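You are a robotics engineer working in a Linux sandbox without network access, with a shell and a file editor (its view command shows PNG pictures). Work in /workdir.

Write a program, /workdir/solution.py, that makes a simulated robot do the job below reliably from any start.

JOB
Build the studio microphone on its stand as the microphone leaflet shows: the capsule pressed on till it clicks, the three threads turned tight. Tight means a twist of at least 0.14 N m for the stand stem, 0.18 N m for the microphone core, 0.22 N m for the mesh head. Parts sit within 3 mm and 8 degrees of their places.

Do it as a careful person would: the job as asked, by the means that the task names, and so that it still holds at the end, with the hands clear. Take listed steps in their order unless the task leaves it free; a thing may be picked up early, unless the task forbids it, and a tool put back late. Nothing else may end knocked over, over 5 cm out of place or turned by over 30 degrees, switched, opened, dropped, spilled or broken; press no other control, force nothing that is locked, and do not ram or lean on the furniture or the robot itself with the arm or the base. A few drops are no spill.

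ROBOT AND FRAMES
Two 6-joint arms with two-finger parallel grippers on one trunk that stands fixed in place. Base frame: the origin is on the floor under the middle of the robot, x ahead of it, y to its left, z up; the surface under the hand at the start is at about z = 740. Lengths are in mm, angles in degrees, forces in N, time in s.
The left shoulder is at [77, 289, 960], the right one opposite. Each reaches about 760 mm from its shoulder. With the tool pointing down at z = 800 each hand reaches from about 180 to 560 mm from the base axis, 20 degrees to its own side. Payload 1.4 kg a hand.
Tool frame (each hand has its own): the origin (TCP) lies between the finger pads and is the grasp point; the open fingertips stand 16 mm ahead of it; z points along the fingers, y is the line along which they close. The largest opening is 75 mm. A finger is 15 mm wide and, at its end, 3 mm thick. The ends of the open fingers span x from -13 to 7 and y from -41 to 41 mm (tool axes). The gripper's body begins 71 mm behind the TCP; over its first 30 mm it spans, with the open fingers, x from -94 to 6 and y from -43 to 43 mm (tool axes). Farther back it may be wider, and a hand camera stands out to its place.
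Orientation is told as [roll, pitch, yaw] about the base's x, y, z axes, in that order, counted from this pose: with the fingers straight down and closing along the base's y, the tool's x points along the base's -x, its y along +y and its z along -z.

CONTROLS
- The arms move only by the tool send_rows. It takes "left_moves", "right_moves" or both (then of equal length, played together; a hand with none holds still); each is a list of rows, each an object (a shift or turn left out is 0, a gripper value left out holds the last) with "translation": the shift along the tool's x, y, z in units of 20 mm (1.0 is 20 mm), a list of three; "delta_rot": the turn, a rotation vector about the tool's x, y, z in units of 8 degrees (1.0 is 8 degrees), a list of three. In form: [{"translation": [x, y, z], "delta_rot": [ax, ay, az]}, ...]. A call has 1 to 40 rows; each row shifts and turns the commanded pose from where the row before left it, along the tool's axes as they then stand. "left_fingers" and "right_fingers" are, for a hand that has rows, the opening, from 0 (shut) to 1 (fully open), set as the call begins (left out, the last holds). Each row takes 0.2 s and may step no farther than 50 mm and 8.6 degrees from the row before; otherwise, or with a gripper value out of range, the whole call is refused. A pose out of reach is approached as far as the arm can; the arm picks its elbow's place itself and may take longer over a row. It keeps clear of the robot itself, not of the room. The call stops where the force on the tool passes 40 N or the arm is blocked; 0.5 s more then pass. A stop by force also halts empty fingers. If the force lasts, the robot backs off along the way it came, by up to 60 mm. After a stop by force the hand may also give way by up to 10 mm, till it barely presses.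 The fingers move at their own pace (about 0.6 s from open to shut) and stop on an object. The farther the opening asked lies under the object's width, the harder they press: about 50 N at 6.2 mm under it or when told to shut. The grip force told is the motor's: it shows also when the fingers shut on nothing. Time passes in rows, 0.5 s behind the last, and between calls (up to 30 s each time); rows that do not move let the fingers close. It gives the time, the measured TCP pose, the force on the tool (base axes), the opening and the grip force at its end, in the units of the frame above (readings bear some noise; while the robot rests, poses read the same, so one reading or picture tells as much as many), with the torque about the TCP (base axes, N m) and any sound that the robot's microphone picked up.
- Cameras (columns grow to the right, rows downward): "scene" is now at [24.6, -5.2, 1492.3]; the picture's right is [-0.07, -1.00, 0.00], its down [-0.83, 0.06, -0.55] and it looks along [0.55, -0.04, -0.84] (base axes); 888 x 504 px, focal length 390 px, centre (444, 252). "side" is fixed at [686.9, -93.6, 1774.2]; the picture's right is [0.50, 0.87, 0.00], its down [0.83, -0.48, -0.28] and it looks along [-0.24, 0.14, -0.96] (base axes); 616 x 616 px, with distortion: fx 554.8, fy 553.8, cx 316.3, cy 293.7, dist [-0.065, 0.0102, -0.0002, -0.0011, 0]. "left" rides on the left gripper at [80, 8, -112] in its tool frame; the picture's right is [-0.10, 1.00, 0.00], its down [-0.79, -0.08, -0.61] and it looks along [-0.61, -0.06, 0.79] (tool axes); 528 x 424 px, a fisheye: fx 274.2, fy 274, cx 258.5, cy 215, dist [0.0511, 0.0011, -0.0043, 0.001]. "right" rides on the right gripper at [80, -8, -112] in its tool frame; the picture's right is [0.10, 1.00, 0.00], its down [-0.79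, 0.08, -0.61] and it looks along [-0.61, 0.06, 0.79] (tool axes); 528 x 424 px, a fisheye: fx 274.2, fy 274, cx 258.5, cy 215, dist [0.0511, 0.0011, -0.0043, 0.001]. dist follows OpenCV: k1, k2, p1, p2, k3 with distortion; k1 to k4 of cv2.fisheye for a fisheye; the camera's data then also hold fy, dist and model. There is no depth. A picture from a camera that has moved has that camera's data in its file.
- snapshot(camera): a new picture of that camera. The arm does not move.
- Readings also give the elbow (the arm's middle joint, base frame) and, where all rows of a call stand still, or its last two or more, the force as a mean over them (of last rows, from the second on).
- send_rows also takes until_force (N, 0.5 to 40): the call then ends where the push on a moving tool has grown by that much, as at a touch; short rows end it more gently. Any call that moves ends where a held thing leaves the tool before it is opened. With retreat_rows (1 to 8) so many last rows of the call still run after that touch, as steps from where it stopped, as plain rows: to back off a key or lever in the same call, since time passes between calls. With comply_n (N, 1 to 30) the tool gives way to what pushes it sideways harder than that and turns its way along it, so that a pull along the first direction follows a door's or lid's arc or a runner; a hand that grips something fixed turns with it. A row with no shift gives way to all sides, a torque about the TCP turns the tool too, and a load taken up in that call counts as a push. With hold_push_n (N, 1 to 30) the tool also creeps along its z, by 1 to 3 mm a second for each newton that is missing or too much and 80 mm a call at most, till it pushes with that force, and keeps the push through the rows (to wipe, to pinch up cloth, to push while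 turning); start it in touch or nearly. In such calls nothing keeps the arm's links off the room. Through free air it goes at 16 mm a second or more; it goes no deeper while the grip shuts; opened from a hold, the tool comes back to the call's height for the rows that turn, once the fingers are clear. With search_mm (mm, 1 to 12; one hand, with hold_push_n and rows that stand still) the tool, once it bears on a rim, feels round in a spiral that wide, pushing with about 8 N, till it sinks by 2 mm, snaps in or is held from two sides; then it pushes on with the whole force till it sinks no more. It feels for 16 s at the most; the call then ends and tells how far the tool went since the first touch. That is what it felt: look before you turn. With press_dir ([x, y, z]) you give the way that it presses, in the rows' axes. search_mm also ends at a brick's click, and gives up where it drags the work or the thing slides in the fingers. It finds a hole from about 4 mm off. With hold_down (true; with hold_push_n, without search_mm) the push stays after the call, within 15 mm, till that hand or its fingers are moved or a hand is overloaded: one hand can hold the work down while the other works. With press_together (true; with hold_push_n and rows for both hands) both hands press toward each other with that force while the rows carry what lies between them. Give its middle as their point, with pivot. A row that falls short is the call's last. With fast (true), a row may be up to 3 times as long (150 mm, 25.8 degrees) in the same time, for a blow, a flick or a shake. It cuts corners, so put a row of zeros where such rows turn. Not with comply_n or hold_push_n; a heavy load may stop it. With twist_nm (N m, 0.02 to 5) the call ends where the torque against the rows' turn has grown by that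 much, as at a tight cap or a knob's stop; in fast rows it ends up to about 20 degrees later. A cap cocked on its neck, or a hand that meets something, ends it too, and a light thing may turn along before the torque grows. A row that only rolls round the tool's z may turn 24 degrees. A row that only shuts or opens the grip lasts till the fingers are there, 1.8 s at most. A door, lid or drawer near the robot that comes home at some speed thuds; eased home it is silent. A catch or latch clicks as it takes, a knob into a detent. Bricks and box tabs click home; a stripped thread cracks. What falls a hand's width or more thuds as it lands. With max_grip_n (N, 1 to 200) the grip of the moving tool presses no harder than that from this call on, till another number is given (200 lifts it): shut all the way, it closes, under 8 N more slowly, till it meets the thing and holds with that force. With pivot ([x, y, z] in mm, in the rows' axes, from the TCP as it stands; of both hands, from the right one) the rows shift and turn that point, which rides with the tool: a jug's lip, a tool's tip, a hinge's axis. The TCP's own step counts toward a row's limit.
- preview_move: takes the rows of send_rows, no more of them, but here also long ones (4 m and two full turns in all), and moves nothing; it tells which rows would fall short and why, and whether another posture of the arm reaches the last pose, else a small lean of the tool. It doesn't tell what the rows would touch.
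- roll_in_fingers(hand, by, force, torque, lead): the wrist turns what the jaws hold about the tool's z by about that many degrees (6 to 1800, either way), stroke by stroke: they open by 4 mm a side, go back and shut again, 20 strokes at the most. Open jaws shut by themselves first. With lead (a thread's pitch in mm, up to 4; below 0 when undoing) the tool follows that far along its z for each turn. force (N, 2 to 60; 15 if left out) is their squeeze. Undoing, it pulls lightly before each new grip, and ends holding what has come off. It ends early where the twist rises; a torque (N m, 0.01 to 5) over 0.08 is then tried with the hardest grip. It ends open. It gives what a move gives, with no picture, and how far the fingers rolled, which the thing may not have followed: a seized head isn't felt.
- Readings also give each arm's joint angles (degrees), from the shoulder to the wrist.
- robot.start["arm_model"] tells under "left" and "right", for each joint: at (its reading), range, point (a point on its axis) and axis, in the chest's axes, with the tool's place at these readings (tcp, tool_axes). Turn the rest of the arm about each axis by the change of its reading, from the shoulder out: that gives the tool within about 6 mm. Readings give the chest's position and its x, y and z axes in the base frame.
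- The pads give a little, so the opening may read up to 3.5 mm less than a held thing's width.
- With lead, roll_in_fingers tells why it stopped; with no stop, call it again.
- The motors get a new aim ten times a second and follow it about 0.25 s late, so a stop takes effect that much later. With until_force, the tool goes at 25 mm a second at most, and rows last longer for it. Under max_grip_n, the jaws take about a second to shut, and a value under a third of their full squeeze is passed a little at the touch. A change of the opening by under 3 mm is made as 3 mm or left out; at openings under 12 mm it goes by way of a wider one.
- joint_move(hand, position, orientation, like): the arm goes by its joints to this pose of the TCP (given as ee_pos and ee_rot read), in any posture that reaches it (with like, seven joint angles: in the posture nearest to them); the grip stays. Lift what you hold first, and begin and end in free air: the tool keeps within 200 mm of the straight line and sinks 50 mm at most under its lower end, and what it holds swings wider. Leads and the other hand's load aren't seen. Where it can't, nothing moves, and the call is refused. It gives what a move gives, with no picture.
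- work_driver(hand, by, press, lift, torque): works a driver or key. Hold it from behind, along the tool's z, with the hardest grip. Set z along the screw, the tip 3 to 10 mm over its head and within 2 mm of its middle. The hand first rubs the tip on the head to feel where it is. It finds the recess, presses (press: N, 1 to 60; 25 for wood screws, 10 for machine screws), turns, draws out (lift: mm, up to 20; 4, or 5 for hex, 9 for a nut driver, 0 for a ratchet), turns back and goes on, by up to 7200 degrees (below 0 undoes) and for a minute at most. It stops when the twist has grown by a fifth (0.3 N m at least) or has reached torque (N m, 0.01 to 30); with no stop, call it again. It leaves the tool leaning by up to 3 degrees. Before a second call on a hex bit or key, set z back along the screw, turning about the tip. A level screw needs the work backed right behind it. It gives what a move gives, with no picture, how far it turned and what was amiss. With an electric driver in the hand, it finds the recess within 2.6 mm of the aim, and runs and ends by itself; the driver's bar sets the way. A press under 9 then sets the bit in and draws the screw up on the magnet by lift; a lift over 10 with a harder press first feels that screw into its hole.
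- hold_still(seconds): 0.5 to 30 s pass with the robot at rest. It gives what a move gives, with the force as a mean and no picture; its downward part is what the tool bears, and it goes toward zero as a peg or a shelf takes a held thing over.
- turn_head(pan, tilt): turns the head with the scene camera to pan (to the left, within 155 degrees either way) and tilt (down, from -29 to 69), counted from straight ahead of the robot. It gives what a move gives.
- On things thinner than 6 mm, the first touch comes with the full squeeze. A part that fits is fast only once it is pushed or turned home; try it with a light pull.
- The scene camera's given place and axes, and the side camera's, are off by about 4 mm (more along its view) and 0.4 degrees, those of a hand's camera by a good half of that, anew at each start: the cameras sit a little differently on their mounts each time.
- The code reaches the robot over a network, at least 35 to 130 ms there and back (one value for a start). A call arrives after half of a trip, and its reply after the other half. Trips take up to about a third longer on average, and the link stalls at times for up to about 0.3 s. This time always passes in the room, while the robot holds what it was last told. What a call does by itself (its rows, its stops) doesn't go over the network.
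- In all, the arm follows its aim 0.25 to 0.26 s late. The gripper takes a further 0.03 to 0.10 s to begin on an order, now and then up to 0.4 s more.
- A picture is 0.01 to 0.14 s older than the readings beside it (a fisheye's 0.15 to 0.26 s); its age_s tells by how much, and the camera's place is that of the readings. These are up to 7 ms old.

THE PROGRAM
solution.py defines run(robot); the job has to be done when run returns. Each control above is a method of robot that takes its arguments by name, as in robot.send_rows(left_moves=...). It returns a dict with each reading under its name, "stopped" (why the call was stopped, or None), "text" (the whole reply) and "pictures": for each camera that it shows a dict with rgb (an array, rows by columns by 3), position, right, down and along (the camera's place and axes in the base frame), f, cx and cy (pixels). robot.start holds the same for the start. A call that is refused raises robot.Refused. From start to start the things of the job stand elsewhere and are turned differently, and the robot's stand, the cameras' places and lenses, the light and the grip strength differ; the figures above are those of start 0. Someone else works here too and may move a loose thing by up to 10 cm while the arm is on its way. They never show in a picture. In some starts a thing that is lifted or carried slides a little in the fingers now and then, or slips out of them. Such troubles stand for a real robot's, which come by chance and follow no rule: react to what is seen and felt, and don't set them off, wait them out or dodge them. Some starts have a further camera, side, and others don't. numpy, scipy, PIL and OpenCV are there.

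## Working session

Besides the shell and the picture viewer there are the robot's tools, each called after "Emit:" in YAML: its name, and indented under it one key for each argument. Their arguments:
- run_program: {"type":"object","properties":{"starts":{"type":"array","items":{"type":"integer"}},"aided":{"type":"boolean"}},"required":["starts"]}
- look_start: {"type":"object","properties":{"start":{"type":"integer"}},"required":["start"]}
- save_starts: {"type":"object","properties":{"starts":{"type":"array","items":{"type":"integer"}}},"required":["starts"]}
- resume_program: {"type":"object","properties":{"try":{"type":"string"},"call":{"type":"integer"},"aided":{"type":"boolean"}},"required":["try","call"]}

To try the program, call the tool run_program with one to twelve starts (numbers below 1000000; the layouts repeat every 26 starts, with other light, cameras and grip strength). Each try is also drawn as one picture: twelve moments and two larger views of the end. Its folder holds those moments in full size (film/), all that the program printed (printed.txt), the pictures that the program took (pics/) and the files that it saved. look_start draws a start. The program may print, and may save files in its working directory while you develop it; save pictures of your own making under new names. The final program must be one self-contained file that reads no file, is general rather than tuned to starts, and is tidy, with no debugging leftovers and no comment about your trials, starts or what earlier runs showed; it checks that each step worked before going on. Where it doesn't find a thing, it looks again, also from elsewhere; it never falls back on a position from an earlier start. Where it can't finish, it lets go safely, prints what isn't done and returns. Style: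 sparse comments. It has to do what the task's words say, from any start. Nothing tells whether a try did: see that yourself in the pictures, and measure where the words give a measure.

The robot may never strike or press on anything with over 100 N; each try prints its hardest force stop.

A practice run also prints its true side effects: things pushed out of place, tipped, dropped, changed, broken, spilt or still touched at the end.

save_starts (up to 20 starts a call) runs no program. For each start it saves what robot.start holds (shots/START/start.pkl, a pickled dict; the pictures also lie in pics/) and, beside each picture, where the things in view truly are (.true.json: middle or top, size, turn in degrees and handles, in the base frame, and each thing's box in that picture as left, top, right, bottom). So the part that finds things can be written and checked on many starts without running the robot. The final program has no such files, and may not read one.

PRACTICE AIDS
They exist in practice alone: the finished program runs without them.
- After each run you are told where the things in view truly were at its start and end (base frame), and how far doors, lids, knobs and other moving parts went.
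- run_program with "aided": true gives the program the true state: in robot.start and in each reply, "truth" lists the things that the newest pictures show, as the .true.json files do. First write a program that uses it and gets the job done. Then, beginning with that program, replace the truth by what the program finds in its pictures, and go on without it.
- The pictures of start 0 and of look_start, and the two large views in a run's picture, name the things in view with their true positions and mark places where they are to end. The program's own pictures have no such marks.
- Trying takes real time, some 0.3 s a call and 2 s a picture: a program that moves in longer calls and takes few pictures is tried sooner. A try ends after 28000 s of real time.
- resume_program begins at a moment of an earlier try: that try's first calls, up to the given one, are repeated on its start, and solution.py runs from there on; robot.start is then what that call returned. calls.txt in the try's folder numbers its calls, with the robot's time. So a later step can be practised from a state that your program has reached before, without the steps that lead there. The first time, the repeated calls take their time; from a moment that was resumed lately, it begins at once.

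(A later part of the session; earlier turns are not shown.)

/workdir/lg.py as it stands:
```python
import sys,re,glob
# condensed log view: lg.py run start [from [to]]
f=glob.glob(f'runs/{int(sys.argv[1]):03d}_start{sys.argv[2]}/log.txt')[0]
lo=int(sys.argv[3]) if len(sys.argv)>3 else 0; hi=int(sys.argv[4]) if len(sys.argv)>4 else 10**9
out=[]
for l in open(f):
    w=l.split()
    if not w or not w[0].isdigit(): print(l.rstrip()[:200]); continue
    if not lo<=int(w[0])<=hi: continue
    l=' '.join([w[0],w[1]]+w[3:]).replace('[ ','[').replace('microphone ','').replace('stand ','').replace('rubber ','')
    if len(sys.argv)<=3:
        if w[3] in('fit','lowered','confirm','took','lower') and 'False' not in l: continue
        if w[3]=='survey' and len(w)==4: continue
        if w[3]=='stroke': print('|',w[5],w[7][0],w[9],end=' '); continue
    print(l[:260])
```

```bash
cd /workdir; python3 lg.py 38 13 690 900; python3 lg.py 38 0 759 900
```

```text
691 1431 confirm pop shield True err [8.1 -4.1 -0.9] 0deg TRUE [493. -360. 852.] y-90 t2
691 1431 plan pop shield right lean 70 w 12 [93.2 0. 45.2] cost 0.0 spin 0 None
694 1438 confirm pop shield True err [8.2 -4.2 -0.9] 0deg TRUE [493. -360. 852.] y-90 t2
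699 1451 took pop shield w 13.5 lean 69.7 [92.2 -0. 44.8] F 26.9
704 1466 fit pop shield prior [-1.3 1.3 30.9] tilt [0.5 1.1] -> [-7.7 1.1 34.1] tilt [-0. 1.8] e 0.93 c 0.47 anch [-0.6 4. -0.3] [0.4 0. 0. ] TRUE [-6. 3. 32.9] y-89 t2
710 1479 fit pop shield prior [-3.5 2.8 18.8] tilt [-0.2 0.2] -> [-1.1 1.7 20.4] tilt [1.1 0.3] e 0.85 c 0.85 anch [0. -0.6 0. ] [0.4 -0.2 0.4] TRUE [0. 3. 18.9] y-89 t1
713 1490 lower from [-3. 1.3 20.1] tilt [0. -0.]
718 1497 lowered [1.1 1.8 17.2] tilt [-0.5 -0.4] effort [0.1 -0.2 -4.9 0.1 0.1 -0.1]
720 1497 fit pop shield prior [0.3 4.1 18.7] tilt [-1. -0.3] -> [0.7 3.1 18.5] tilt [-1. -0.4] e 0.88 c 0.45 anch [0.1 0. 0.2] [0.8 -0.2 0.4] TRUE [2. 4. 16.9] y-88 t1
723 1501 fit pop shield prior [-1.2 3.3 18.2] tilt [-0.9 -0.2] -> [-0.6 2.5 18.2] tilt [-0.4 -0.1] e 0.85 c 0.71 anch [-1. -0.3 -2.2] [0.4 -0.1 0.2] TRUE [2. 3. 16.9] y-88 t0
728 1512 fit pop shield prior [0.9 0.8 20.5] tilt [0.1 0.1] -> [0.2 -0.3 20.6] tilt [0.1 -0.1] e 0.88 c 0.57 anch [0.1 0.2 0.2] [-1. -0. 0.] TRUE [2. 1. 18.9] y-88 t0
728 1512 lower from [0.2 -0.3 20.6] tilt [0.1 -0.1]
734 1523 lowered [-0.4 -0.1 15.6] tilt [-0.3 -0.1] effort [2.4 0.3 -5.2 0. -0. 0.1]
736 1523 fit pop shield prior [-0.4 1. 16.9] tilt [-0.6 0. ] -> [-0.4 0.3 16.6] tilt [0.2 -0. ] e 0.85 c 0.57 anch [0.1 0. 0.2] [0.2 0.1 -0.2] TRUE [1. 1. 14.9] y-88 t0
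739 1527 fit pop shield prior [-1.6 0.1 17.7] tilt [0.6 0.2] -> [-1.6 -0.6 15.6] tilt [0.3 0.3] e 0.88 c 0.58 anch [0.2 -0.2 0.4] [1. -0.1 0.4] TRUE [0. 0. 15.9] y-88 t1
743 1534 fit pop shield prior [1. 0.6 20.6] tilt [0. -0.] -> [0.9 -0.2 22.8] tilt [0.2 0.2] e 0.91 c 0.48 anch [-0.1 0.2 -0.2] [-0.6 0.2 -0.4] TRUE [3. 1. 20.9] y-88 t0
748 1544 fit pop shield prior [1. 1.4 20.5] tilt [0. -0.2] -> [1.5 0.3 20.2] tilt [-0.4 -0.5] e 0.89 c 0.60 anch [0. 0. 0.] [0.8 -0.1 0.2] TRUE [3. 2. 18.9] y-88 t1
751 1556 lower from [0.4 0.2 20.2] tilt [0. -0.1]
757 1565 lowered [1.6 -0.2 15.4] tilt [-0.5 -0.1] effort [2. 0.4 -5.4 0. 0. -0. ]
759 1565 fit pop shield prior [2.6 1.4 16.1] tilt [-0.8 0.1] -> [1.7 0.7 16.2] tilt [1.4 0.4] e 0.88 c 0.63 anch [-0.2 0.4 -0.4] [-1. -0. 0.] TRUE [4. 2. 14.9] y-88 t2
762 1569 fit pop shield prior [0.4 0.7 18.4] tilt [1.9 0.7] -> [0.2 -0.5 18.5] tilt [2. 0.5] e 0.86 c 0.65 anch [-0.2 0.4 -0.4] [-0.6 0.1 -0.2] TRUE [2. 1. 16.9] y-88 t2
768 1582 fit pop shield prior [-2.2 3.6 19.2] tilt [0.1 0.4] -> [-0.6 2.8 24.9] tilt [0.2 0.5] e 0.84 c 0.60 anch [-0. 0.4 0. ] [1.6 0. 0. ] TRUE [1. 3. 17.9] y-88 t0
774 1594 fit pop shield prior [2.4 2.8 24.1] tilt [-0.7 -0.7] -> [1.5 1.8 17.9] tilt [0. -0.7] e 0.88 c 0.78 anch [-0.2 0.6 -0.4] [-0.6 -0. 0. ] TRUE [4. 3. 16.9] y-88 t1
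779 1605 fit pop shield prior [-0.7 2.1 17.1] tilt [0.5 0.4] -> [-1.1 0.4 17.5] tilt [1. -0.5] e 0.89 c 0.74 anch [-0.3 0.2 -0.6] [-0.6 -0. 0. ] TRUE [1. 2. 15.9] y-88 t1
782 1616 lower from [-0.8 1. 18.6] tilt [0.1 0.3]
787 1624 lowered [-0.2 1.3 15.4] tilt [-0.4 -0.2] effort [1.4 -0.2 -5.1 0.1 0.1 0.1]
789 1624 fit pop shield prior [0.4 1.3 16.1] tilt [-0.7 0. ] -> [0.1 1.4 16. ] tilt [0.3 0.7] e 0.89 c 0.62 anch [-0.2 0.2 -0.6] [-0.6 0.1 -0.2] TRUE [2. 3. 14.9] y-88 t1
792 1628 fit pop shield prior [-0.5 2. 15.2] tilt [1.2 1.1] -> [-0.5 1.2 15.1] tilt [0.4 1. ] e 0.89 c 0.58 anch [-0.1 -0. -0.4] [-0.2 -0.1 0.2] TRUE [2. 2. 13.9] y-89 t1
795 1632 fit pop shield prior [-1.2 1.7 21. ] tilt [-0.1 0.2] -> [-1.1 0.8 21.1] tilt [0.1 -0.3] e 0.91 c 0.68 anch [-0.2 0.4 -0.4] [-0.2 -0.1 0.2] TRUE [1. 2. 19.9] y-89 t0
797 1640 lower from [-0.9 0.8 20.6] tilt [0.1 -0. ]
811 1661 lowered [-0.6 -0. 1.7] tilt [-0.6 -0.6] effort [1.4 -0.5 -4.2 0. 0.1 0.2]
813 1661 fit pop shield prior [-0.6 0.3 2. ] tilt [-1. -0.2] -> [-2.1 0.1 -1.4] tilt [-1. 0.] e 0.99 c 0.66 anch [0.1 -0.6 0. ] [0. -0.2 0.4] TRUE [0. 1. 0.9] y-89 t0
819 1670 fit pop shield prior [0. 0. 0.] tilt [0. 0.] -> [-1. 0.5 2.7] tilt [-0.8 -0.2] e 0.92 c 0.40 anch [-0.1 -0.6 -0.4] [0.9 -0.4 0.2] TRUE [-1. 1. 0.9] y-89 t0
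819 1670 reach right pop shield lean 60 [76.4 0. 53.8] 12
822 1679 withdraw ght, self.obstacles(arm))[-1]) | ~~~~~~~~~~~^^^^^^^^^^^^^^^^^^^^^^^^^^^^^^^^^^^^^^^^^^^^^^^^^^^^^^ | File "/workdir/mic.py", line 1682, in travel | arm.follow(arm.route(goal, self.obstacles(arm))) | ~~~~~~~~~^^^^^^^^^^^^^^^^^^^^^^^^^^^ | File
824 1689 withdraw
760 1595 confirm pop shield True err [3.6 0.9 -0.9] 0deg TRUE [543. -310. 852.] y-90 t2
760 1595 plan pop shield right lean 70 w 12 [93.2 0. 45.2] cost 0.0 spin 0 None
763 1603 confirm pop shield True err [3.3 -0. -0.9] 2deg TRUE [543. -310. 852.] y-90 t2
767 1614 took pop shield w 13.2 lean 70.0 [92.8 0. 46.2] F 28.5
772 1626 fit pop shield prior [-1.7 -0. 33.6] tilt [0.1 0.1] -> [-7. -0.4 34.5] tilt [1.3 0.3] e 0.93 c 0.77 anch [0.1 -0.4 0.2] [0. -0.2 0.4] TRUE [-6. 0. 33.9] y-90 t2
778 1640 fit pop shield prior [0.9 -0.3 19.8] tilt [-0.2 -0. ] -> [2.2 -0.7 20.7] tilt [0.3 0.2] e 0.94 c 0.54 anch [0.1 0. 0.2] [0.2 -0.2 0.4] TRUE [3. 0. 19.9] y-90 t0
781 1651 lower from [0.1 0.7 20.3] tilt [-0.1 -0.1]
788 1662 lowered [-0.7 -0.6 13.9] tilt [-0.3 0. ] effort [1.7 0.5 -5. 0. 0. -0. ]
790 1662 fit pop shield prior [-0.9 1.9 14.9] tilt [-0.5 0.1] -> [-1.3 0.9 15.2] tilt [-0.2 -0.1] e 0.91 c 0.47 anch [-0.1 0.6 -0.2] [0. -0.2 0.4] TRUE [-1. 1. 13.9] y-90 t1
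793 1666 fit pop shield prior [-2.6 1. 13.6] tilt [0.8 0. ] -> [-1.7 0.6 14. ] tilt [-0.3 -0.1] e 0.87 c 0.40 anch [0. -0.4 0. ] [0. -0. 0.] TRUE [-1. 1. 12.9] y-89 t1
799 1678 fit pop shield prior [0.7 -0.4 24.5] tilt [-0.6 0.3] -> [0.7 -0.7 24.1] tilt [-1.9 0.3] e 0.93 c 0.49 anch [-0.1 0.4 -0.2] [0. -0.1 0.2] TRUE [1. 0. 22.9] y-90 t2
805 1691 fit pop shield prior [0.1 -0.8 20.1] tilt [-0.1 0.1] -> [0.5 -1.1 19.8] tilt [-0.4 0.1] e 0.89 c 0.61 anch [0. -0.2 0. ] [0.2 -0.2 0.4] TRUE [1. 0. 18.9] y-90 t0
806 1696 lower from [0. -0.7 19.9] tilt [0. 0.1]
818 1713 lowered [-0.4 -0. 0.4] tilt [-0.2 0.1] effort [1.2 0.4 -5.1 0. 0. -0.1]
820 1713 fit pop shield prior [-1. 1.3 1.9] tilt [-0.4 0.1] -> [-1.3 1. 4.6] tilt [-0.4 0.2] e 0.93 c 0.59 anch [0.1 0. 0.4] [0.2 -0.1 0.2] TRUE [0. 1. 0.9] y-90 t0
826 1723 fit pop shield prior [0. 0. 0.] tilt [0. 0.] -> [-0.7 0.7 2.4] tilt [-0.1 -0.2] e 1.01 c 0.77 anch [0. -1. 0.] [0. -0. 0.] TRUE [0. 2. 0.9] y-90 t0
826 1723 reach right pop shield lean 60 [76.4 0. 53.8] 12
835 1748 took pop shield w 13.2 lean 60.2 [77.8 -0. 53.6] F 29.2
835 1748 lower from [-0.4 0.5 2.4] tilt [0.1 -0.3]
837 1752 lowered [-0.2 -0.1 1.4] tilt [-0.2 -0.2] effort [1.4 0.8 -2.9 -0.1 -0.1 -0.1]
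843 1761 fit pop shield prior [0. 0. 0.] tilt [0. 0.] -> [2.2 1.2 0.2] tilt [1.7 -0.2] e 1.02 c 0.54 anch [0. -0.2 0. ] [-0. 0.1 -0.2] TRUE [3. 1. 0.9] y-92 t2
843 1761 DONE pop shield TRUE [3. 1. 0.9] y-92 t2 real 1668
843 1761 withdraw
```

View /workdir/runs/038_start13/film.png

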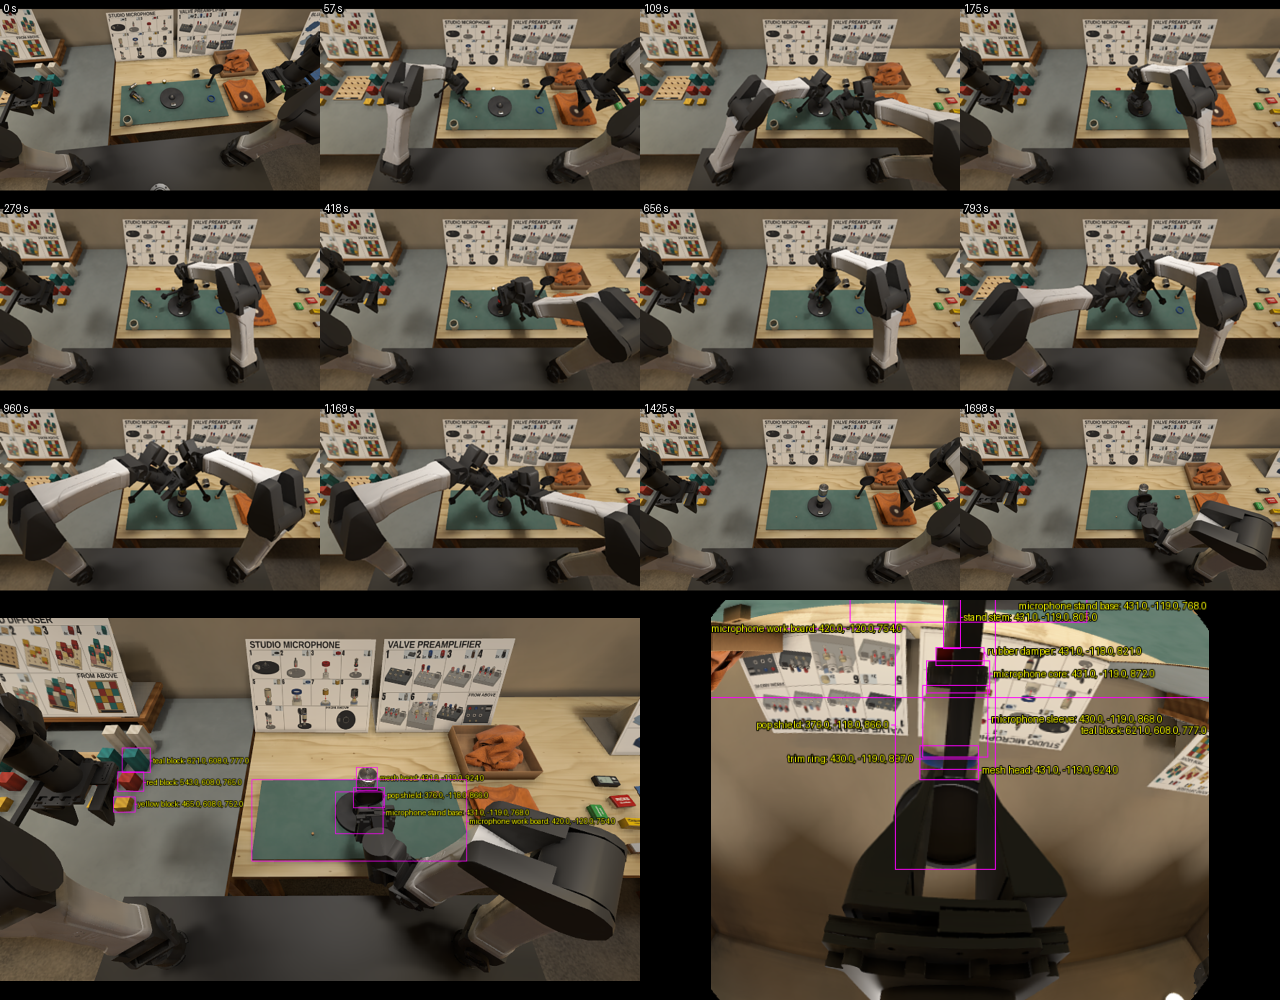

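```bash
cd /workdir; tail -14 runs/038_start13/calls.txt | cut -c1-250; ls runs/038_start13/pics | tail -5; python3 lg.py 38 8; python3 lg.py 38 3
```

```text
813 1661.1 s snapshot
814 1664.6 s send_rows
815 1665.8 s send_rows
816 1667.7 s send_rows
817 1670.4 s send_rows
818 1670.5 s snapshot
819 1670.6 s snapshot
820 1673.6 s send_rows
821 1678.2 s send_rows
822 1679.0 s joint_move
823 1684.8 s send_rows
824 1688.8 s joint_move
825 1693.9 s send_rows
826 1697.8 s joint_move
870_left.png
876_right.json
876_right.png
877_left.json
877_left.png
5 3 survey stem:None capsule:None
17 33 seek stem err [-0.8 -0.5 0.3] 2deg
17 33 seek capsule err [1.7 1.1 0.3] 2deg
19 48 plan stem left lean -80 w 24 [-30.4 0. 15.9] cost 0.1 spin 90 (array([391.8, -76.7, 764. ]), array([-0.7, 0.7, 0. ]))
38 93 plan stem right lean 60 w 24 [27.1 0. 25.3] cost 0.0 spin 270 None
76 168 reach left stem lean 10 [8.9 0. 38. ] 24.0
| 210.0 F 0.07 | 210.0 F 0.07 | 210.0 F 0.05 | 210.0 F 0.00 | 210.0 F 0.02 | 40.0 T 0.45 | 7.5 T 0.39 169 351 DONE stem TRUE [0. 0. 0.] y-155 t0 real 341
176 371 plan damper right lean 20 w 34 [4.4 0. 14.8] cost 0.6 spin 260 None
228 465 DONE damper TRUE [1. 0. 0.] y22 t0 real 462
235 486 plan core left lean -60 w 35 [-41.9 0. 33.3] cost 0.0 spin 90 (array([387.5, -163. , 773.8]), array([0., 1., 0.]))
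259 545 plan core right lean 60 w 35 [40.9 0. 33.3] cost 0.0 spin 260 None
302 633 reach left core lean 20 [17.3 0. 44.2] 35.0
| 150.0 F -0.01 | 150.0 F 0.05 | 150.0 F 0.03 | 150.0 F 0.10 | 150.0 F 0.06 | 150.0 F 0.10 | 150.0 F -0.01 | 47.5 T 0.39 | 10.0 T 0.50 411 841 DONE core TRUE [0. 0. 0.] y-177 t0 real 823
418 860 plan sleeve left lean 30 w 44 [15. 0. 29.9] cost 0.0 spin 170 None
466 946 DONE sleeve TRUE [-1. 0. -0.5] y98 t0 real 922
473 968 plan trim ring left lean 50 w 46 [8.5 0. 17.3] cost 1.9 spin 300 None
477 979 plan trim ring left lean 50 w 46 [8.5 0. 17.3] cost 1.9 spin 300 None
479 982 plan trim ring left lean 50 w 46 [7. 0. 16.] cost 1.4 spin 150 None
481 987 plan trim ring left lean 50 w 46 [8.5 0. 17.3] cost 1.9 spin 300 None
483 991 plan trim ring left lean 50 w 46 [8.5 0. 17.3] cost 1.9 spin 120 None
491 1013 withdraw Traceback (most recent call last): | File "/workdir/devrun.py", line 33, in g | r=f(*a,**k) | File "/workdir/mic.py", line 1324, in take | self.squeeze(part.squeeze, grip.width) | ~~~~~~~~~~~~^^^^^^^^^^^^^^^^^^^^^^^^^^ | File "/workdir/mic.py
500 1030 plan trim ring right lean 40 w 46 [8.3 0. 17.5] cost 1.9 spin 190 None
541 1104 DONE trim ring TRUE [0. 0. 0.] y25 t0 real 1066
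548 1125 plan capsule right lean 50 w 25 [10.1 0. 18.6] cost 0.2 spin 20 None
574 1180 reach left capsule lean 20 [7.2 0. 22.3] 25.0
585 1210 !! snap None
592 1220 DONE capsule TRUE [0. 0. 0.2] y-90 t0 real 1170
599 1240 plan mesh head right lean 40 w 45 [16. 0. 26.7] cost 0.0 spin 320 None
631 1310 reach left mesh head lean 30 [10. 0. 21.2] 45.0
| 130.0 F 0.06 | 130.0 F 0.09 | 130.0 F 0.06 | 130.0 F 0.05 | 130.0 F -0.09 | 130.0 F 0.06 | 130.0 F -0.08 | 130.0 F 0.06 | 60.0 T 0.43 | 5.0 T 0.40 750 1529 DONE mesh head TRUE [0. 0. 0.5] y-70 t0 real 1444
751 1536 LEAD at park left [0.1 -1.2 1.3 -0.3 -0.4 0.1]
757 1547 plan pop shield right lean 70 w 12 [93.2 0. 45.2] cost 0.0 spin 0 None
804 1637 DONE pop shield TRUE [0. 0. 0.9] y-90 t0 real 1547
804 1637 withdraw
5 4 survey stem:None
17 34 seek stem err [0.9 -0.3 0.2] 1deg
19 44 plan stem left lean 90 w 24 [35. 0. 12.] cost 0.3 spin 270 (array([409.4, 98.7, 764. ]), array([0.7, 0.7, 0. ]))
36 82 plan stem left lean 60 w 24 [16.7 0. 19.3] cost 0.1 spin 270 None
66 144 reach left stem lean 30 [4. 0. 10.8] 24.0
| 130.0 F 0.01 | 130.0 F 0.23 | 130.0 F 0.02 | 130.0 F 0.06 | 130.0 F 0.14 | 130.0 F 0.20 | 130.0 F 0.18 | 130.0 F 0.06 | 70.0 T 0.41 | 7.5 T 0.43 183 367 DONE stem TRUE [0. 0. 0.] y44 t0 real 400
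184 373 LEAD at park left [-0.3 -1.1 1.1 -0.1 -0. 0.2]
190 387 plan damper left lean 50 w 34 [8.5 0. 17.3] cost 1.6 spin 180 None
287 568 withdraw Traceback (most recent call last): | File "/workdir/mic.py", line 2055, in fit | finish(self.arms[0] if part.fitted else self.put_on(part), part) | ~~~~~~~~~~~^^^^^^ | File "/workdir/mic.py", line 1917, in put_on | raise Trouble("the %s doesn'
320 632 seek damper err [250.1 -424.3 -210. ] 49deg
322 653 plan damper right lean 50 w 34 [8.5 0. 17.3] cost 1.6 spin 30 None
327 669 confirm damper False err [248.8 -423.6 -205. ] 51deg TRUE [279. 453. 976.] y161 t51
335 691 !! thud stopped in row 7 (left hand): the held thing left the tool; the commanded pose is now the measured one
335 691 withdraw 2, in follow | self.run(np.vstack([rows, rows[-1], rows[-1]])) | ~~~~~~~~^^^^^^^^^^^^^^^^^^^^^^^^^^^^^^^^^^^^^^^ | File "/workdir/mic.py", line 1250, in run | raise Trouble("the %s hand was stopped: %s" % (self.side, self.reply["stopped"] or "
345 711 plan damper right lean 50 w 34 [8.5 0. 17.3] cost 1.6 spin 220 None
452 905 DONE damper TRUE [0. 0. 0.] y146 t0 real 1052
459 927 plan core left lean 60 w 35 [40.9 0. 33.3] cost 0.0 spin 270 None
500 1015 reach left core lean 40 [31.4 0. 45.1] 35.0
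| 110.0 F 0.18 | 110.0 F 0.14 | 110.0 F 0.16 | 110.0 F 0.15 | 110.0 F 0.00 | 110.0 F 0.17 | 110.0 F -0.08 | 110.0 F 0.07 | 110.0 F -0.04 | 105.0 T 0.41 | 5.0 T 0.56 620 1254 DONE core TRUE [0. 0. 0.] y123 t0 real 1359
621 1260 LEAD at park left [0.5 -0.5 1. -0.3 -0.2 -0.9]
627 1276 plan sleeve left lean 40 w 44 [17.3 0. 28.3] cost 0.0 spin 320 None
677 1370 DONE sleeve TRUE [1. -1. -0.5] y-45 t0 real 1467
684 1389 plan trim ring left lean 50 w 46 [8.5 0. 17.3] cost 1.9 spin 300 None
718 1460 DONE trim ring TRUE [1. -1. 0.] y137 t0 real 1544
725 1480 plan capsule right lean 50 w 25 [10.1 0. 18.6] cost 0.2 spin 30 None
754 1538 reach left capsule lean 30 [7.3 0. 20.5] 25.0
766 1574 !! snap None
773 1585 DONE capsule TRUE [0. 0. 0.2] y-129 t0 real 1647
780 1606 withdraw l last): | File "/workdir/mic.py", line 1778, in fetch | move = plan_move(part, grips_of(part), self.arms, finish, self.layout.board, self.solids(part), self.failed) | File "/workdir/devrun.py", line 33, in g | r=f(*a,**k) | File "/workdir/mi
787 1632 withdraw l last): | File "/workdir/mic.py", line 1778, in fetch | move = plan_move(part, grips_of(part), self.arms, finish, self.layout.board, self.solids(part), self.failed) | File "/workdir/devrun.py", line 33, in g | r=f(*a,**k) | File "/workdir/mi
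794 1657 withdraw l last): | File "/workdir/mic.py", line 1778, in fetch | move = plan_move(part, grips_of(part), self.arms, finish, self.layout.board, self.solids(part), self.failed) | File "/workdir/devrun.py", line 33, in g | r=f(*a,**k) | File "/workdir/mi
801 1682 withdraw l last): | File "/workdir/mic.py", line 1778, in fetch | move = plan_move(part, grips_of(part), self.arms, finish, self.layout.board, self.solids(part), self.failed) | File "/workdir/devrun.py", line 33, in g | r=f(*a,**k) | File "/workdir/mi
806 1701 withdraw
```

```bash
cd /workdir; python3 lg.py 38 3 186 460
```

```text
188 378 survey
190 387 confirm damper True err [0.4 0.3 -0. ] 0deg TRUE [518. 292. 757.] y176 t0
190 387 plan damper left lean 50 w 34 [8.5 0. 17.3] cost 1.6 spin 180 None
193 393 confirm damper True err [0.3 0.7 -0. ] 0deg TRUE [518. 292. 757.] y176 t0
199 411 took damper w 32.0 lean 50.0 [8. 0. 16.9] F 10.6
204 422 fit damper prior [0.8 1.8 39.7] tilt [-0.1 0. ] -> [1.6 1.6 39.9] tilt [1.3 -0.8] e 1.03 c -0.03 anch [0.1 -0.1 0.4] [0.2 0. 0.2] TRUE [2. 1. 39.] y146 t0
210 434 fit damper prior [-0.6 -1. 24. ] tilt [-0.1 -0. ] -> [-0.3 -0.8 23.9] tilt [-0.2 -0.1] e 1.01 c 0.20 anch [-0.1 -0.4 0.4] [0. 0.1 0.2] TRUE [0. -1. 23.] y146 t2
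212 442 lower from [0.1 0.2 23.7] tilt [0.1 -0.1]
216 447 lowered [0.1 0.2 20.6] tilt [-0.1 0.1] effort [1. -0.3 -2.5 -0. 0. -0. ]
218 447 fit damper prior [0.5 0.8 21. ] tilt [-0.3 0.2] -> [0.9 0.6 22.1] tilt [4.2 -2.3] e 1.06 c 0.17 anch [0. -0. 0.2] [0. 0.1 0.2] TRUE [1. 0. 20.] y146 t2
221 451 fit damper prior [-0.2 0.6 21.7] tilt [4.6 -2.5] -> [0. 0.5 21.7] tilt [4.7 -2.4] e 1.02 c 0.13 anch [0.1 -0.1 0.6] [0.2 -0.1 0. ] TRUE [0. 0. 19.] y146 t1
224 461 lower from [-0.6 0.4 23.9] tilt [-0. -0.1]
227 466 lowered [-0. -1.2 22.4] tilt [-0.4 0.3] effort [1.1 -0.8 -2.6 0. 0. 0. ]
229 466 fit damper prior [-0.2 -1.4 23.3] tilt [-0.6 0.2] -> [0.4 -1.9 22.9] tilt [0.5 -0.6] e 0.91 c 0.58 anch [-0.1 -0.2 0.8] [-0. 0. 0.] TRUE [1. -2. 21.] y141 t7
232 469 fit damper prior [0.3 -2.1 22.6] tilt [0.6 -0.6] -> [0.5 -2.2 21.7] tilt [-5.2 2.8] e 1.07 c 0.55 anch [-0.1 -0.2 0.4] [-0. 0. 0.] TRUE [1. -2. 21.] y141 t6
235 474 fit damper prior [1.8 0.8 23.9] tilt [-0. 0.] -> [1.8 1.2 25.1] tilt [4.5 -2.7] e 1.09 c 0.05 anch [0. -0. 0.2] [-0. 0. 0.] TRUE [2. 0. 23.] y141 t1
238 485 lower from [1.2 1.4 22.9] tilt [0.2 -0.1]
240 488 lowered [1.5 0. 22.1] tilt [-0.3 0.1] effort [1.7 -0.9 -3. 0. 0.1 -0. ]
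242 488 fit damper prior [1.2 -1.3 22.9] tilt [-0.6 0.1] -> [1.5 -1.5 22.8] tilt [-0.6 -0.2] e 1.06 c 0.56 anch [-0.2 -0.4 0.6] [-0. 0. 0.] TRUE [1. -2. 21.] y141 t6
245 492 fit damper prior [0.5 -0.8 22.5] tilt [-0.3 -0.3] -> [0.3 -0.6 22.5] tilt [-0.4 -0.4] e 1.07 c 0.55 anch [0. -0. 0.4] [-0. 0. 0.] TRUE [0. -1. 21.] y141 t5
250 502 fit damper prior [1.2 1.2 25.4] tilt [-0.1 0.2] -> [1. 1.6 25.4] tilt [-0.1 -0. ] e 1.03 c 0.32 anch [0. -0. 0.2] [-0. -0.1 -0.2] TRUE [1. 1. 24.] y141 t5
253 513 lower from [0.5 1.9 24.3] tilt [-0.1 0.1]
257 519 lowered [0.9 1.4 22.2] tilt [-0.4 0.2] effort [1.3 -0.6 -2.8 0. 0.1 -0.1]
259 519 fit damper prior [0.5 0.3 22.7] tilt [-0.5 0.3] -> [1.1 -0.3 22.7] tilt [-0.5 0.2] e 1.05 c 0.55 anch [-0.4 -0.7 0.6] [-0. -0.1 -0.2] TRUE [1. 0. 21.] y141 t6
262 522 fit damper prior [0.7 0.3 23.4] tilt [-0.3 0.2] -> [0.5 -0.2 23.4] tilt [-0.3 0.1] e 1.06 c 0.46 anch [-0.1 -0.2 0.6] [-0. -0.1 -0.2] TRUE [1. 0. 21.] y142 t5
263 527 lower from [-1.2 0.6 23.3] tilt [0.2 -0. ]
267 533 lowered [-0.8 -0.1 18.1] tilt [-0.4 0.1] effort [1.3 -0.2 -2. -0. 0.1 -0.1]
269 533 fit damper prior [-0.6 0.1 17.7] tilt [-0.4 0.1] -> [-1. 0. 17.7] tilt [-0.5 0.2] e 1.08 c 0.64 anch [-0.2 -0.3 0.2] [-0. -0.1 -0.2] TRUE [-1. 0. 16.] y142 t6
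272 537 fit damper prior [-1. 0.2 20.3] tilt [-0.3 0.1] -> [-1.2 0.3 20.3] tilt [-0.3 0.2] e 1.06 c 0.46 anch [-0.2 -0.3 0.2] [-0.2 -0. -0.2] TRUE [-1. 0. 19.] y142 t5
278 549 fit damper prior [-0.3 -2. 23.9] tilt [0.1 -0.2] -> [-0.4 -1.8 23.9] tilt [0.2 -0.2] e 1.10 c 0.45 anch [-0.3 -0.5 0.4] [-0.2 0.1 0. ] TRUE [0. -2. 22.] y142 t5
281 559 lower from [0.2 -0.7 23.6] tilt [0. -0.1]
284 564 lowered [1.1 -0.6 21.8] tilt [-0.4 0.1] effort [1.3 -0.4 -2.7 -0. 0.1 -0.1]
286 564 fit damper prior [1.1 -0.9 22.9] tilt [-0.6 0.1] -> [1.2 -1. 22.5] tilt [0.1 -0.2] e 0.91 c 0.63 anch [-0.2 -0.4 0.8] [-0. 0. 0.] TRUE [1. -1. 21.] y142 t5
287 568 withdraw Traceback (most recent call last): | File "/workdir/mic.py", line 2055, in fit | finish(self.arms[0] if part.fitted else self.put_on(part), part) | ~~~~~~~~~~~^^^^^^ | File "/workdir/mic.py", line 1917, in put_on | raise Trouble("the %s doesn'
296 584 survey
320 632 seek damper err [250.1 -424.3 -210. ] 49deg
322 653 confirm damper True err [44.2 -72.2 -77. ] 24deg TRUE [484. 101. 848.] y105 t24
322 653 plan damper right lean 50 w 34 [8.5 0. 17.3] cost 1.6 spin 30 None
327 669 confirm damper False err [248.8 -423.6 -205. ] 51deg TRUE [279. 453. 976.] y161 t51
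330 677 survey
335 691 !! thud stopped in row 7 (left hand): the held thing left the tool; the commanded pose is now the measured one
335 691 withdraw 2, in follow | self.run(np.vstack([rows, rows[-1], rows[-1]])) | ~~~~~~~~^^^^^^^^^^^^^^^^^^^^^^^^^^^^^^^^^^^^^^^ | File "/workdir/mic.py", line 1250, in run | raise Trouble("the %s hand was stopped: %s" % (self.side, self.reply["stopped"] or "
343 702 survey
345 711 confirm damper True err [0.7 0.7 -0. ] 0deg TRUE [475. 188. 757.] y158 t0
345 711 plan damper right lean 50 w 34 [8.5 0. 17.3] cost 1.6 spin 220 None
349 724 confirm damper True err [0.5 1.2 -0. ] 0deg TRUE [475. 188. 757.] y158 t0
353 735 took damper w 32.4 lean 49.9 [9.8 -0. 17.9] F 8.2
359 747 fit damper prior [-1.1 2.3 36.3] tilt [0.1 0. ] -> [-1.9 1.7 37.7] tilt [1.5 0.4] e 1.03 c -0.54 anch [-0.2 0.4 0.2] [0.2 0.1 -0.4] TRUE [-2. 2. 37.] y147 t0
365 760 fit damper prior [-1.5 0.2 22.9] tilt [0. 0.2] -> [-1.2 0.1 22.7] tilt [0.1 0.3] e 0.97 c -0.62 anch [-0. 0.2 0.6] [-0. 0. -0.4] TRUE [-1. 0. 22.] y148 t1
368 770 lower from [-0.6 -0.5 22.9] tilt [0.1 0. ]
371 775 lowered [1.1 -0.1 20.9] tilt [-0.3 -0.3] effort [0.7 0.4 -2.2 -0. 0. -0. ]
373 775 fit damper prior [1.5 -0.6 21.3] tilt [-0.4 -0.2] -> [1.7 -0.2 21.4] tilt [0.2 -0. ] e 0.99 c -0.79 anch [0.1 0.1 0.6] [0. 0. 0.] TRUE [2. -1. 20.] y147 t1
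376 779 fit damper prior [0.7 -1.3 21.5] tilt [0.7 0.2] -> [0.5 -2. 21.5] tilt [1.1 0.6] e 0.97 c -0.71 anch [0.1 0.1 0.6] [-0. 0. -0.2] TRUE [1. -2. 20.] y147 t0
380 787 fit damper prior [-0.6 1.4 23.7] tilt [-0. 0.] -> [-0.6 1.1 24.8] tilt [3.2 2.1] e 1.06 c -0.50 anch [-0.2 0.3 0. ] [-0.2 -0. -0.2] TRUE [-1. 1. 23.] y147 t2
381 791 lower from [-0.5 0.4 23.8] tilt [0. 0.]
384 796 lowered [0.2 0.8 22.3] tilt [-0.3 -0.3] effort [0.9 0.9 -2.1 -0.1 0. -0.1]
386 796 fit damper prior [0.5 0.7 22.4] tilt [-0.4 -0.2] -> [0.9 -0.2 22.3] tilt [-0.3 0. ] e 1.05 c -0.35 anch [-0.1 0.2 0. ] [-0.2 -0. -0.2] TRUE [1. 1. 21.] y147 t6
389 800 fit damper prior [0.4 0.4 23.4] tilt [-0.2 0.1] -> [-13.8 -8.5 23.4] tilt [-0.2 0. ] e 0.92 c -1.14 anch [-0.3 0.6 1. ] [-0.2 -0. -0.2] TRUE [1. 0. 21.] y148 t5
392 803 fit damper prior [1.7 0. 24. ] tilt [-0.2 -0.2] -> [12.9 5.5 23.5] tilt [-2.2 -0.7] e 0.99 c -0.24 anch [-0.3 0.5 0. ] [-0.2 -0. -0.2] TRUE [17. 8. 22.] y147 t5
395 807 fit damper prior [1.7 -0.3 22.9] tilt [0. -0.] -> [5.4 2.6 23.2] tilt [1.6 1.1] e 1.06 c -0.61 anch [-0.3 0.5 0. ] [-0.2 -0. -0.4] TRUE [6. 2. 22.] y148 t3
401 819 fit damper prior [2.3 -1.8 23.4] tilt [-0.1 0.2] -> [2.4 -1.5 23.4] tilt [-0.1 0.3] e 1.02 c -0.47 anch [-0.3 0.5 0. ] [-0.4 -0.1 -0.4] TRUE [2. -2. 22.] y148 t5
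401 819 lower from [2.4 -1.5 23.4] tilt [-0.1 0.3]
404 826 lowered [2.3 -0.6 21.7] tilt [-0.3 0.1] effort [1. 1. -2.4 0. -0. 0. ]
406 826 fit damper prior [2.8 -0.9 22.1] tilt [-0.4 0.1] -> [2.5 -0.9 22.1] tilt [-0.4 0.3] e 1.04 c -0.30 anch [-0.4 0.7 0. ] [-0.6 -0.1 -0.2] TRUE [3. -1. 21.] y147 t5
409 830 fit damper prior [2.8 -0.8 21.7] tilt [-0.3 0.3] -> [2.4 -0.7 21.7] tilt [-0.4 0.2] e 1.05 c -0.54 anch [-0.4 0.5 -0.4] [-0.4 -0.1 -0.2] TRUE [3. -1. 21.] y147 t5
414 841 fit damper prior [-0.5 2.9 23.6] tilt [-0. -0.2] -> [-0.8 2.9 23.5] tilt [-0.3 0.1] e 1.02 c -0.34 anch [-0.5 0.7 -0.4] [-0.4 -0.1 -0.4] TRUE [-1. 3. 22.] y147 t5
417 852 lower from [1.1 0.7 24.2] tilt [0. 0.]
420 856 lowered [1. -0.6 21.3] tilt [-0.3 0.2] effort [0.8 1.1 -1.9 -0. 0. -0. ]
422 856 fit damper prior [1.4 -1.3 22.1] tilt [-0.6 0.3] -> [1.4 1.6 22.1] tilt [-0.7 0.6] e 0.97 c -0.37 anch [-0.1 0.2 0.2] [-0.2 -0.1 0. ] TRUE [2. -1. 21.] y146 t5
425 860 fit damper prior [2.2 -0.3 22.5] tilt [-0.7 0.7] -> [0.2 3.9 22.4] tilt [-1. 1.2] e 0.88 c -0.44 anch [-0.1 0.2 0.6] [0. 0. 0.] TRUE [2. -1. 21.] y146 t4
431 872 fit damper prior [0.6 -3.7 22.9] tilt [0.1 -0. ] -> [-0.6 -4. 23. ] tilt [0.1 -0.1] e 0.99 c -0.29 anch [-0.3 0.5 0. ] [-0.2 -0. -0.2] TRUE [0. -5. 22.] y146 t5
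435 879 fit damper prior [-1.3 0.3 24.3] tilt [-0.1 -0.2] -> [-1.2 0.1 24.3] tilt [-0.4 -0.3] e 1.04 c -0.34 anch [-0.2 0.3 0. ] [0. 0. 0.] TRUE [-1. 0. 23.] y146 t5
435 879 lower from [-1.2 0.1 24.3] tilt [-0.4 -0.3]
444 894 lowered [-0.1 -0.6 2.1] tilt [-0.4 -0. ] effort [0.5 0.7 -2.1 -0.1 0.1 -0. ]
446 894 fit damper prior [0.1 0.5 2.1] tilt [-0.6 0.1] -> [-0. 0.3 1.2] tilt [-2. -1.6] e 1.03 c -0.41 anch [-0.4 0.7 -0.2] [-0.6 -0.1 -0.4] TRUE [0. 0. 1.] y146 t4
452 905 fit damper prior [0. 0. 0.] tilt [0. 0.] -> [0.1 0.5 1.2] tilt [0.1 0.1] e 1.13 c 0.48 anch [0.8 -0.9 1. ] [0.2 0. 0.2] TRUE [0. 0. 0.] y146 t0
452 905 DONE damper TRUE [0. 0. 0.] y146 t0 real 1052
457 917 survey
459 927 confirm core True err [-1.1 -2.4 -0.2] 13deg TRUE [421. 284. 772.] y-14 t94
459 927 plan core left lean 60 w 35 [40.9 0. 33.3] cost 0.0 spin 270 None
```

```bash
cd /workdir; python3 lg.py 38 8 470 545;  python3 lg.py 38 0 454 480
```

```text
471 961 survey
473 968 confirm trim ring True err [2.5 0.2 0.5] 0deg TRUE [381. -241. 756.] y-4 t0
473 968 plan trim ring left lean 50 w 46 [8.5 0. 17.3] cost 1.9 spin 300 None
477 979 confirm trim ring True err [7.4 -13.8 0.5] 0deg TRUE [381. -241. 756.] y-4 t0
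477 979 plan trim ring left lean 50 w 46 [8.5 0. 17.3] cost 1.9 spin 300 None
479 982 confirm trim ring True err [3.4 -14.1 1.4] 2deg TRUE [381. -241. 756.] y-4 t0
479 982 plan trim ring left lean 50 w 46 [7. 0. 16.] cost 1.4 spin 150 None
481 987 confirm trim ring True err [7.6 -13.1 0.5] 0deg TRUE [381. -241. 756.] y-4 t0
481 987 plan trim ring left lean 50 w 46 [8.5 0. 17.3] cost 1.9 spin 300 None
483 991 confirm trim ring True err [6.3 -10.4 0.5] 0deg TRUE [381. -241. 756.] y-4 t0
483 991 plan trim ring left lean 50 w 46 [8.5 0. 17.3] cost 1.9 spin 120 None
485 994 confirm trim ring True err [6.3 -10.4 0.5] 0deg TRUE [381. -241. 756.] y-4 t0
491 1013 withdraw Traceback (most recent call last): | File "/workdir/devrun.py", line 33, in g | r=f(*a,**k) | File "/workdir/mic.py", line 1324, in take | self.squeeze(part.squeeze, grip.width) | ~~~~~~~~~~~~^^^^^^^^^^^^^^^^^^^^^^^^^^ | File "/workdir/mic.py
500 1030 confirm trim ring True err [2. 0.2 0.5] 0deg TRUE [383. -240. 756.] y-3 t0
500 1030 plan trim ring right lean 40 w 46 [8.3 0. 17.5] cost 1.9 spin 190 None
503 1036 confirm trim ring True err [1.6 -0.7 0.5] 0deg TRUE [383. -240. 756.] y-3 t0
509 1053 took trim ring w 43.2 lean 40.3 [10.1 0. 16.9] F 15.9
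515 1065 fit trim ring prior [-2.9 4. 44.6] tilt [-0.4 0. ] -> [-1.1 5.8 43.5] tilt [0.6 0.4] e 0.99 c 0.63 anch [-0.8 0.7 -0.2] [0.2 0. 0.2] TRUE [-2. 6. 43.] y26 t1
519 1071 fit trim ring prior [2.1 -1.5 19. ] tilt [-0.3 0.1] -> [1.7 -1.3 19. ] tilt [-0.5 0.1] e 0.91 c 0.23 anch [0.1 0.1 0.2] [0. 0. 0.] TRUE [2. -2. 18.] y25 t1
522 1082 lower from [0.3 -1.1 20.3] tilt [0.1 0.1]
533 1096 lowered [-0.3 0.2 -0.1] tilt [-0.1 -0.1] effort [0.7 0. -1.8 0. 0.1 0.1]
535 1096 fit trim ring prior [-0.3 -0. -0.4] tilt [-0.3 -0.1] -> [0.1 0.1 -0.1] tilt [-0.7 -0.5] e 1.09 c 0.09 anch [-0.6 0.3 -1. ] [0.1 -0.1 0.4] TRUE [0. 0. 0.] y25 t0
541 1104 fit trim ring prior [0. 0. 0.] tilt [0. 0.] -> [0.2 0.4 -0.1] tilt [1. 0.8] e 1.06 c 0.20 anch [0.2 -0.4 -0.2] [0.1 0.2 -0.2] TRUE [0. 0. 0.] y25 t0
541 1104 DONE trim ring TRUE [0. 0. 0.] y25 t0 real 1066
454 948 survey
456 955 confirm trim ring True err [-1. -0.6 -0.2] 1deg TRUE [328. -147. 754.] y-130 t25
456 955 plan trim ring left lean 40 w 46 [5.7 0. 14.5] cost 0.9 spin 210 None
461 969 confirm trim ring True err [-2.2 -5.3 -0.6] 1deg TRUE [328. -147. 754.] y-130 t25
461 969 plan trim ring left lean 40 w 46 [5.7 0. 14.5] cost 0.9 spin 210 None
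463 975 confirm trim ring True err [-1.5 -1.8 0.7] 0deg TRUE [328. -147. 754.] y-130 t25
463 975 plan trim ring right lean 20 w 46 [4.4 0. 14.8] cost 0.8 spin 140 None
467 991 confirm trim ring True err [0.1 -2.1 2. ] 0deg TRUE [328. -147. 754.] y-130 t25
473 1009 took trim ring w 44.9 lean 19.8 [4.2 0. 15.2] F 19.3
479 1022 fit trim ring prior [-0.9 1.8 43.8] tilt [-0.7 0.1] -> [1.2 3. 42.4] tilt [-3.4 2.4] e 0.94 c 0.23 anch [-0.3 0.3 -0.1] [-0.2 -0. -0.6] TRUE [2. 3. 42.] y118 t6
```

```bash
cd /workdir; python3 lg.py 38 13 0 160 | cut -c1-200; sed -n '712,726p' runs/038_start0/calls.txt; ls runs/038_start0/pics | wc -l; cat t37.py | head -60
```

```text
5 3 survey stem:None
17 32 seek stem err [-0.8 0.4 -0. ] 0deg
19 43 confirm stem True err [-0.8 1.2 0. ] 0deg TRUE [532. 119. 764.] y-143 t90
19 43 plan stem left lean -60 w 24 [-33.2 0. 28.3] cost 0.3 spin 90 (array([398. , 141.6, 752. ]), array([0., 0., 1.]))
22 53 confirm stem True err [-0.7 2.2 0. ] 0deg TRUE [532. 119. 764.] y-143 t90
26 64 took stem w 22.5 lean -60.1 [-33.3 -0. 29. ] F 26.0
28 69 !! None stopped in row 5 (left hand): the held thing left the tool; the commanded pose is now the measured one
28 69 withdraw 2, in follow | self.run(np.vstack([rows, rows[-1], rows[-1]])) | ~~~~~~~~^^^^^^^^^^^^^^^^^^^^^^^^^^^^^^^^^^^^^^^ | File "/workdir/mic.py", line 1250, in run | raise Trouble("the %s hand
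36 80 survey
38 88 confirm stem True err [-1.7 2.8 0.1] 0deg TRUE [545. 140. 783.] y-55 t0
38 88 plan stem left lean 40 w 24 [21.1 0. 32.9] cost 0.0 spin 340 None
40 92 confirm stem True err [-1.6 2.7 0.1] 0deg TRUE [545. 140. 783.] y-55 t0
43 99 took stem w 23.1 lean 39.9 [20.5 0. 32.8] F 27.0
49 109 fit stem prior [0.8 5.1 25.3] tilt [0.3 -1. ] -> [1.7 4.2 26.3] tilt [1.2 -2.2] e 0.79 c 0.17 anch [0.9 0.1 0.7] [-0.2 0.3 0.2] TRUE [2. 4. 25.] y-84 t2
55 121 fit stem prior [-2. 0.6 12.2] tilt [0.4 -0.5] -> [-1.9 0.5 12.3] tilt [0.1 0.3] e 0.59 c -0.37 anch [1. 0.3 0.7] [-0.2 0.3 0.2] TRUE [-2. 0. 11.] y-84 t0
60 131 fit stem prior [-0.6 -1.9 15.8] tilt [-0.3 0.2] -> [-0.7 -1.9 15.7] tilt [-0.9 1.1] e 0.71 c -0.17 anch [1.2 0.5 0.7] [-0.1 0.1 0. ] TRUE [-1. -2. 14.] y-84 t1
61 136 lower from [-1.4 -0.9 15.5] tilt [-0.2 0.1]
69 147 lowered [-0.3 0.7 5.4] tilt [-0.1 -0.1] effort [0.6 -0.4 -2.2 0. 0.1 -0. ]
71 147 fit stem prior [0.4 0.2 6. ] tilt [0. -0.] -> [0.3 -0. 5.6] tilt [0.3 -0.2] e 0.70 c -0.63 anch [1.2 0.5 0.7] [0.1 0.1 0.2] TRUE [0. 0. 5.] y-85 t0
74 153 reach right stem lean 10 [8.9 0. 38. ] 24.0
90 185 stroke right 210.0 210.0 False M 0.12 w 22.5
102 210 stroke right 210.0 420.0 False M 0.08 w 22.5
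113 232 stroke right 210.0 630.0 False M 0.06 w 22.5
124 254 stroke right 210.0 840.0 False M 0.04 w 22.5
135 276 stroke right 210.0 1050.0 False M 0.13 w 22.5
148 295 stroke right 27.5 1077.5 True M 0.46 w 22.5
154 307 stroke right 2.5 1080.0 True M 0.41 w 22.8
712 1505.2 s send_rows
713 1506.0 s send_rows
714 1507.0 s send_rows
715 1508.3 s send_rows
716 1509.7 s send_rows
717 1511.1 s send_rows
718 1512.1 s send_rows
719 1513.4 s send_rows
720 1514.3 s send_rows
721 1515.1 s send_rows
722 1517.4 s send_rows
723 1518.6 s send_rows
724 1519.9 s send_rows
725 1522.2 s send_rows
726 1527.1 s send_rows
282
from t36 import *
ims=[]; S={d['s']:i for i,d in enumerate(D)}
for a in sys.argv[1:]:
    s,j=a.split('/'); i=S[int(s)]; j=int(j); d=D[i]; v=views_of(d)[j]; parts=make_parts(); board=d['board']; St=statics(board,parts); weigh_looks(v,board,v.white,St)
    v.range=520 if j else 1300
    F=search(v,parts[1:-1],board,St)
    al=v.odds[...,list(LOOKS).index('metal')]; two=[]
    for im in (v.rgb[...,::-1].astype(np.uint8),np.dstack([al*50+120]*3).astype(np.uint8)):
        im=cv2.resize(im,None,fx=2,fy=2)
        for f in F:
            uv=v.pixels(carry(f.pose,f.part.outline(carry(inverse(f.pose),[v.eye])[0],4)[0]))*2+.5
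            if not two:
                for u in uv: cv2.circle(im,tuple(u.round().astype(int)),0,(255,0,255),-1)
                cv2.putText(im,f.part.name.split()[-1]+' %.0f'%f.score,tuple(uv.min(0).astype(int)),0,.4,(0,255,255))
        if j==0:
            c=(v.pixels(board[:3,3]+[0,60,0])*2).astype(int); im=cv2.getRectSubPix(im,(800,400),tuple(map(float,c)))
        two.append(im)
    ims.append(np.hstack(two))
sheet(ims,'pics/a.png',1)
```

```bash
cd /workdir; grep -n snapshot runs/038_start8/calls.txt | sed -n '1,200p' | awk '$1+0>468 && $1+0<505' ; ls runs/038_start8/pics/*.png | wc -l; ls runs/038_start8/pics/*.png | awk -F/ '{print $4}' | awk -F_ '$1>490 && $1<530' | tr '\n' ' '; cat mont.py
```

```text
471:471 961.1 s snapshot
473:473 967.9 s snapshot
477:477 979.4 s snapshot
479:479 982.5 s snapshot
481:481 987.0 s snapshot
483:483 991.3 s snapshot
485:485 994.3 s snapshot
500:500 1030.1 s snapshot
503:503 1035.6 s snapshot
127
510_left.png 511_right.png 517_left.png 518_right.png 523_scene.png 525_right.png 529_left.png import cv2,numpy as np,glob,sys,os
def mont(files,out,cols=3,sc=1.2,flip=True,crop=None):
    ims=[]
    for f in files:
        im=cv2.imread(f)
        if flip and ('left' in f or 'right' in f): im=im[::-1,::-1]
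        if crop: im=im[crop[1]:crop[3],crop[0]:crop[2]]
        im=cv2.resize(im,None,fx=sc,fy=sc,interpolation=cv2.INTER_CUBIC)
        cv2.putText(im,os.path.basename(f)[:-4],(4,14),0,.5,(0,255,255),1); ims.append(im)
    h=max(i.shape[0] for i in ims); w=max(i.shape[1] for i in ims)
    ims=[np.pad(i,((0,h-i.shape[0]),(0,w-i.shape[1]),(0,0))) for i in ims]
    while len(ims)%cols: ims.append(np.zeros_like(ims[0]))
    cv2.imwrite(out,np.vstack([np.hstack(ims[i:i+cols]) for i in range(0,len(ims),cols)]))
def zoom(items,out,cols=3,size=600,gain=1.0):
    ims=[]
    for f,(x,y,w) in items:
        im=cv2.imread(f)
        if 'left' in f or 'right' in f: im=im[::-1,::-1]
        im=cv2.getRectSubPix(np.ascontiguousarray(im),(w,w),(x,y))
        im=cv2.resize(im,(size,size),interpolation=cv2.INTER_CUBIC)
        im=(255*(im/255.)**(1/gain)).astype(np.uint8)
        cv2.putText(im,os.path.basename(f)[:-4],(4,14),0,.5,(0,255,255),1); ims.append(im)
    while len(ims)%cols: ims.append(np.zeros_like(ims[0]))
    cv2.imwrite(out,np.vstack([np.hstack(ims[i:i+cols]) for i in range(0,len(ims),cols)]))
```

```bash
cd /workdir; ls runs/038_start8/pics/*.png | awk -F/ '{print $4}' | tr '\n' ' ' | cut -c1-1500; grep -c snapshot runs/038_start8/calls.txt; grep snapshot runs/038_start8/calls.txt | awk '{print $1}' | tr '\n' ' '
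```

```text
000_left.png 000_right.png 000_scene.png 000_side.png 004_scene.png 005_scene.png 008_left.png 010_left.png 015_right.png 018_right.png 024_left.png 028_left.png 036_left.png 049_right.png 053_right.png 065_right.png 066_left.png 073_right.png 074_left.png 080_right.png 081_left.png 092_right.png 093_left.png 103_left.png 201_left.png 202_right.png 208_scene.png 210_left.png 216_right.png 228_right.png 229_left.png 234_right.png 235_left.png 240_right.png 241_left.png 245_right.png 246_left.png 248_right.png 249_left.png 259_right.png 260_left.png 265_right.png 266_left.png 272_scene.png 274_left.png 277_left.png 287_left.png 300_right.png 302_right.png 313_right.png 314_left.png 319_right.png 320_left.png 326_right.png 327_left.png 332_right.png 333_left.png 342_right.png 343_left.png 351_left.png 459_left.png 460_right.png 466_scene.png 468_left.png 471_left.png 480_left.png 481_right.png 487_left.png 488_right.png 510_left.png 511_right.png 517_left.png 518_right.png 523_scene.png 525_right.png 529_left.png 531_left.png 533_left.png 535_left.png 537_left.png 553_right.png 556_right.png 567_right.png 568_left.png 572_right.png 573_left.png 588_right.png 589_left.png 594_right.png 595_left.png 600_scene.png 602_right.png 605_right.png 612_right.png 613_left.png 617_right.png 618_left.png 624_right.png 625_left.png 634_left.png 646_left.png 647_right.png 652_scene.png 654_right.png 657_right.png 667_right.png 668_left.png 672_right.png 673_left.png 683_right.png 684_left.png 
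123
4 5 7 9 13 15 19 22 28 38 41 50 51 56 57 62 63 72 73 81 168 169 174 176 181 192 193 198 199 203 204 208 209 211 212 221 222 227 228 233 235 238 247 259 261 271 272 277 278 283 284 289 290 298 299 307 410 411 416 418 421 430 431 436 437 459 460 465 466 471 473 477 479 481 483 485 500 503 514 515 518 519 534 535 540 541 546 548 551 558 559 563 564 570 571 579 591 592 597 599 602 612 613 617 618 627 628 636 749 750 755 757 760 770 771 775 776 780 781 797 798 803 804 
```

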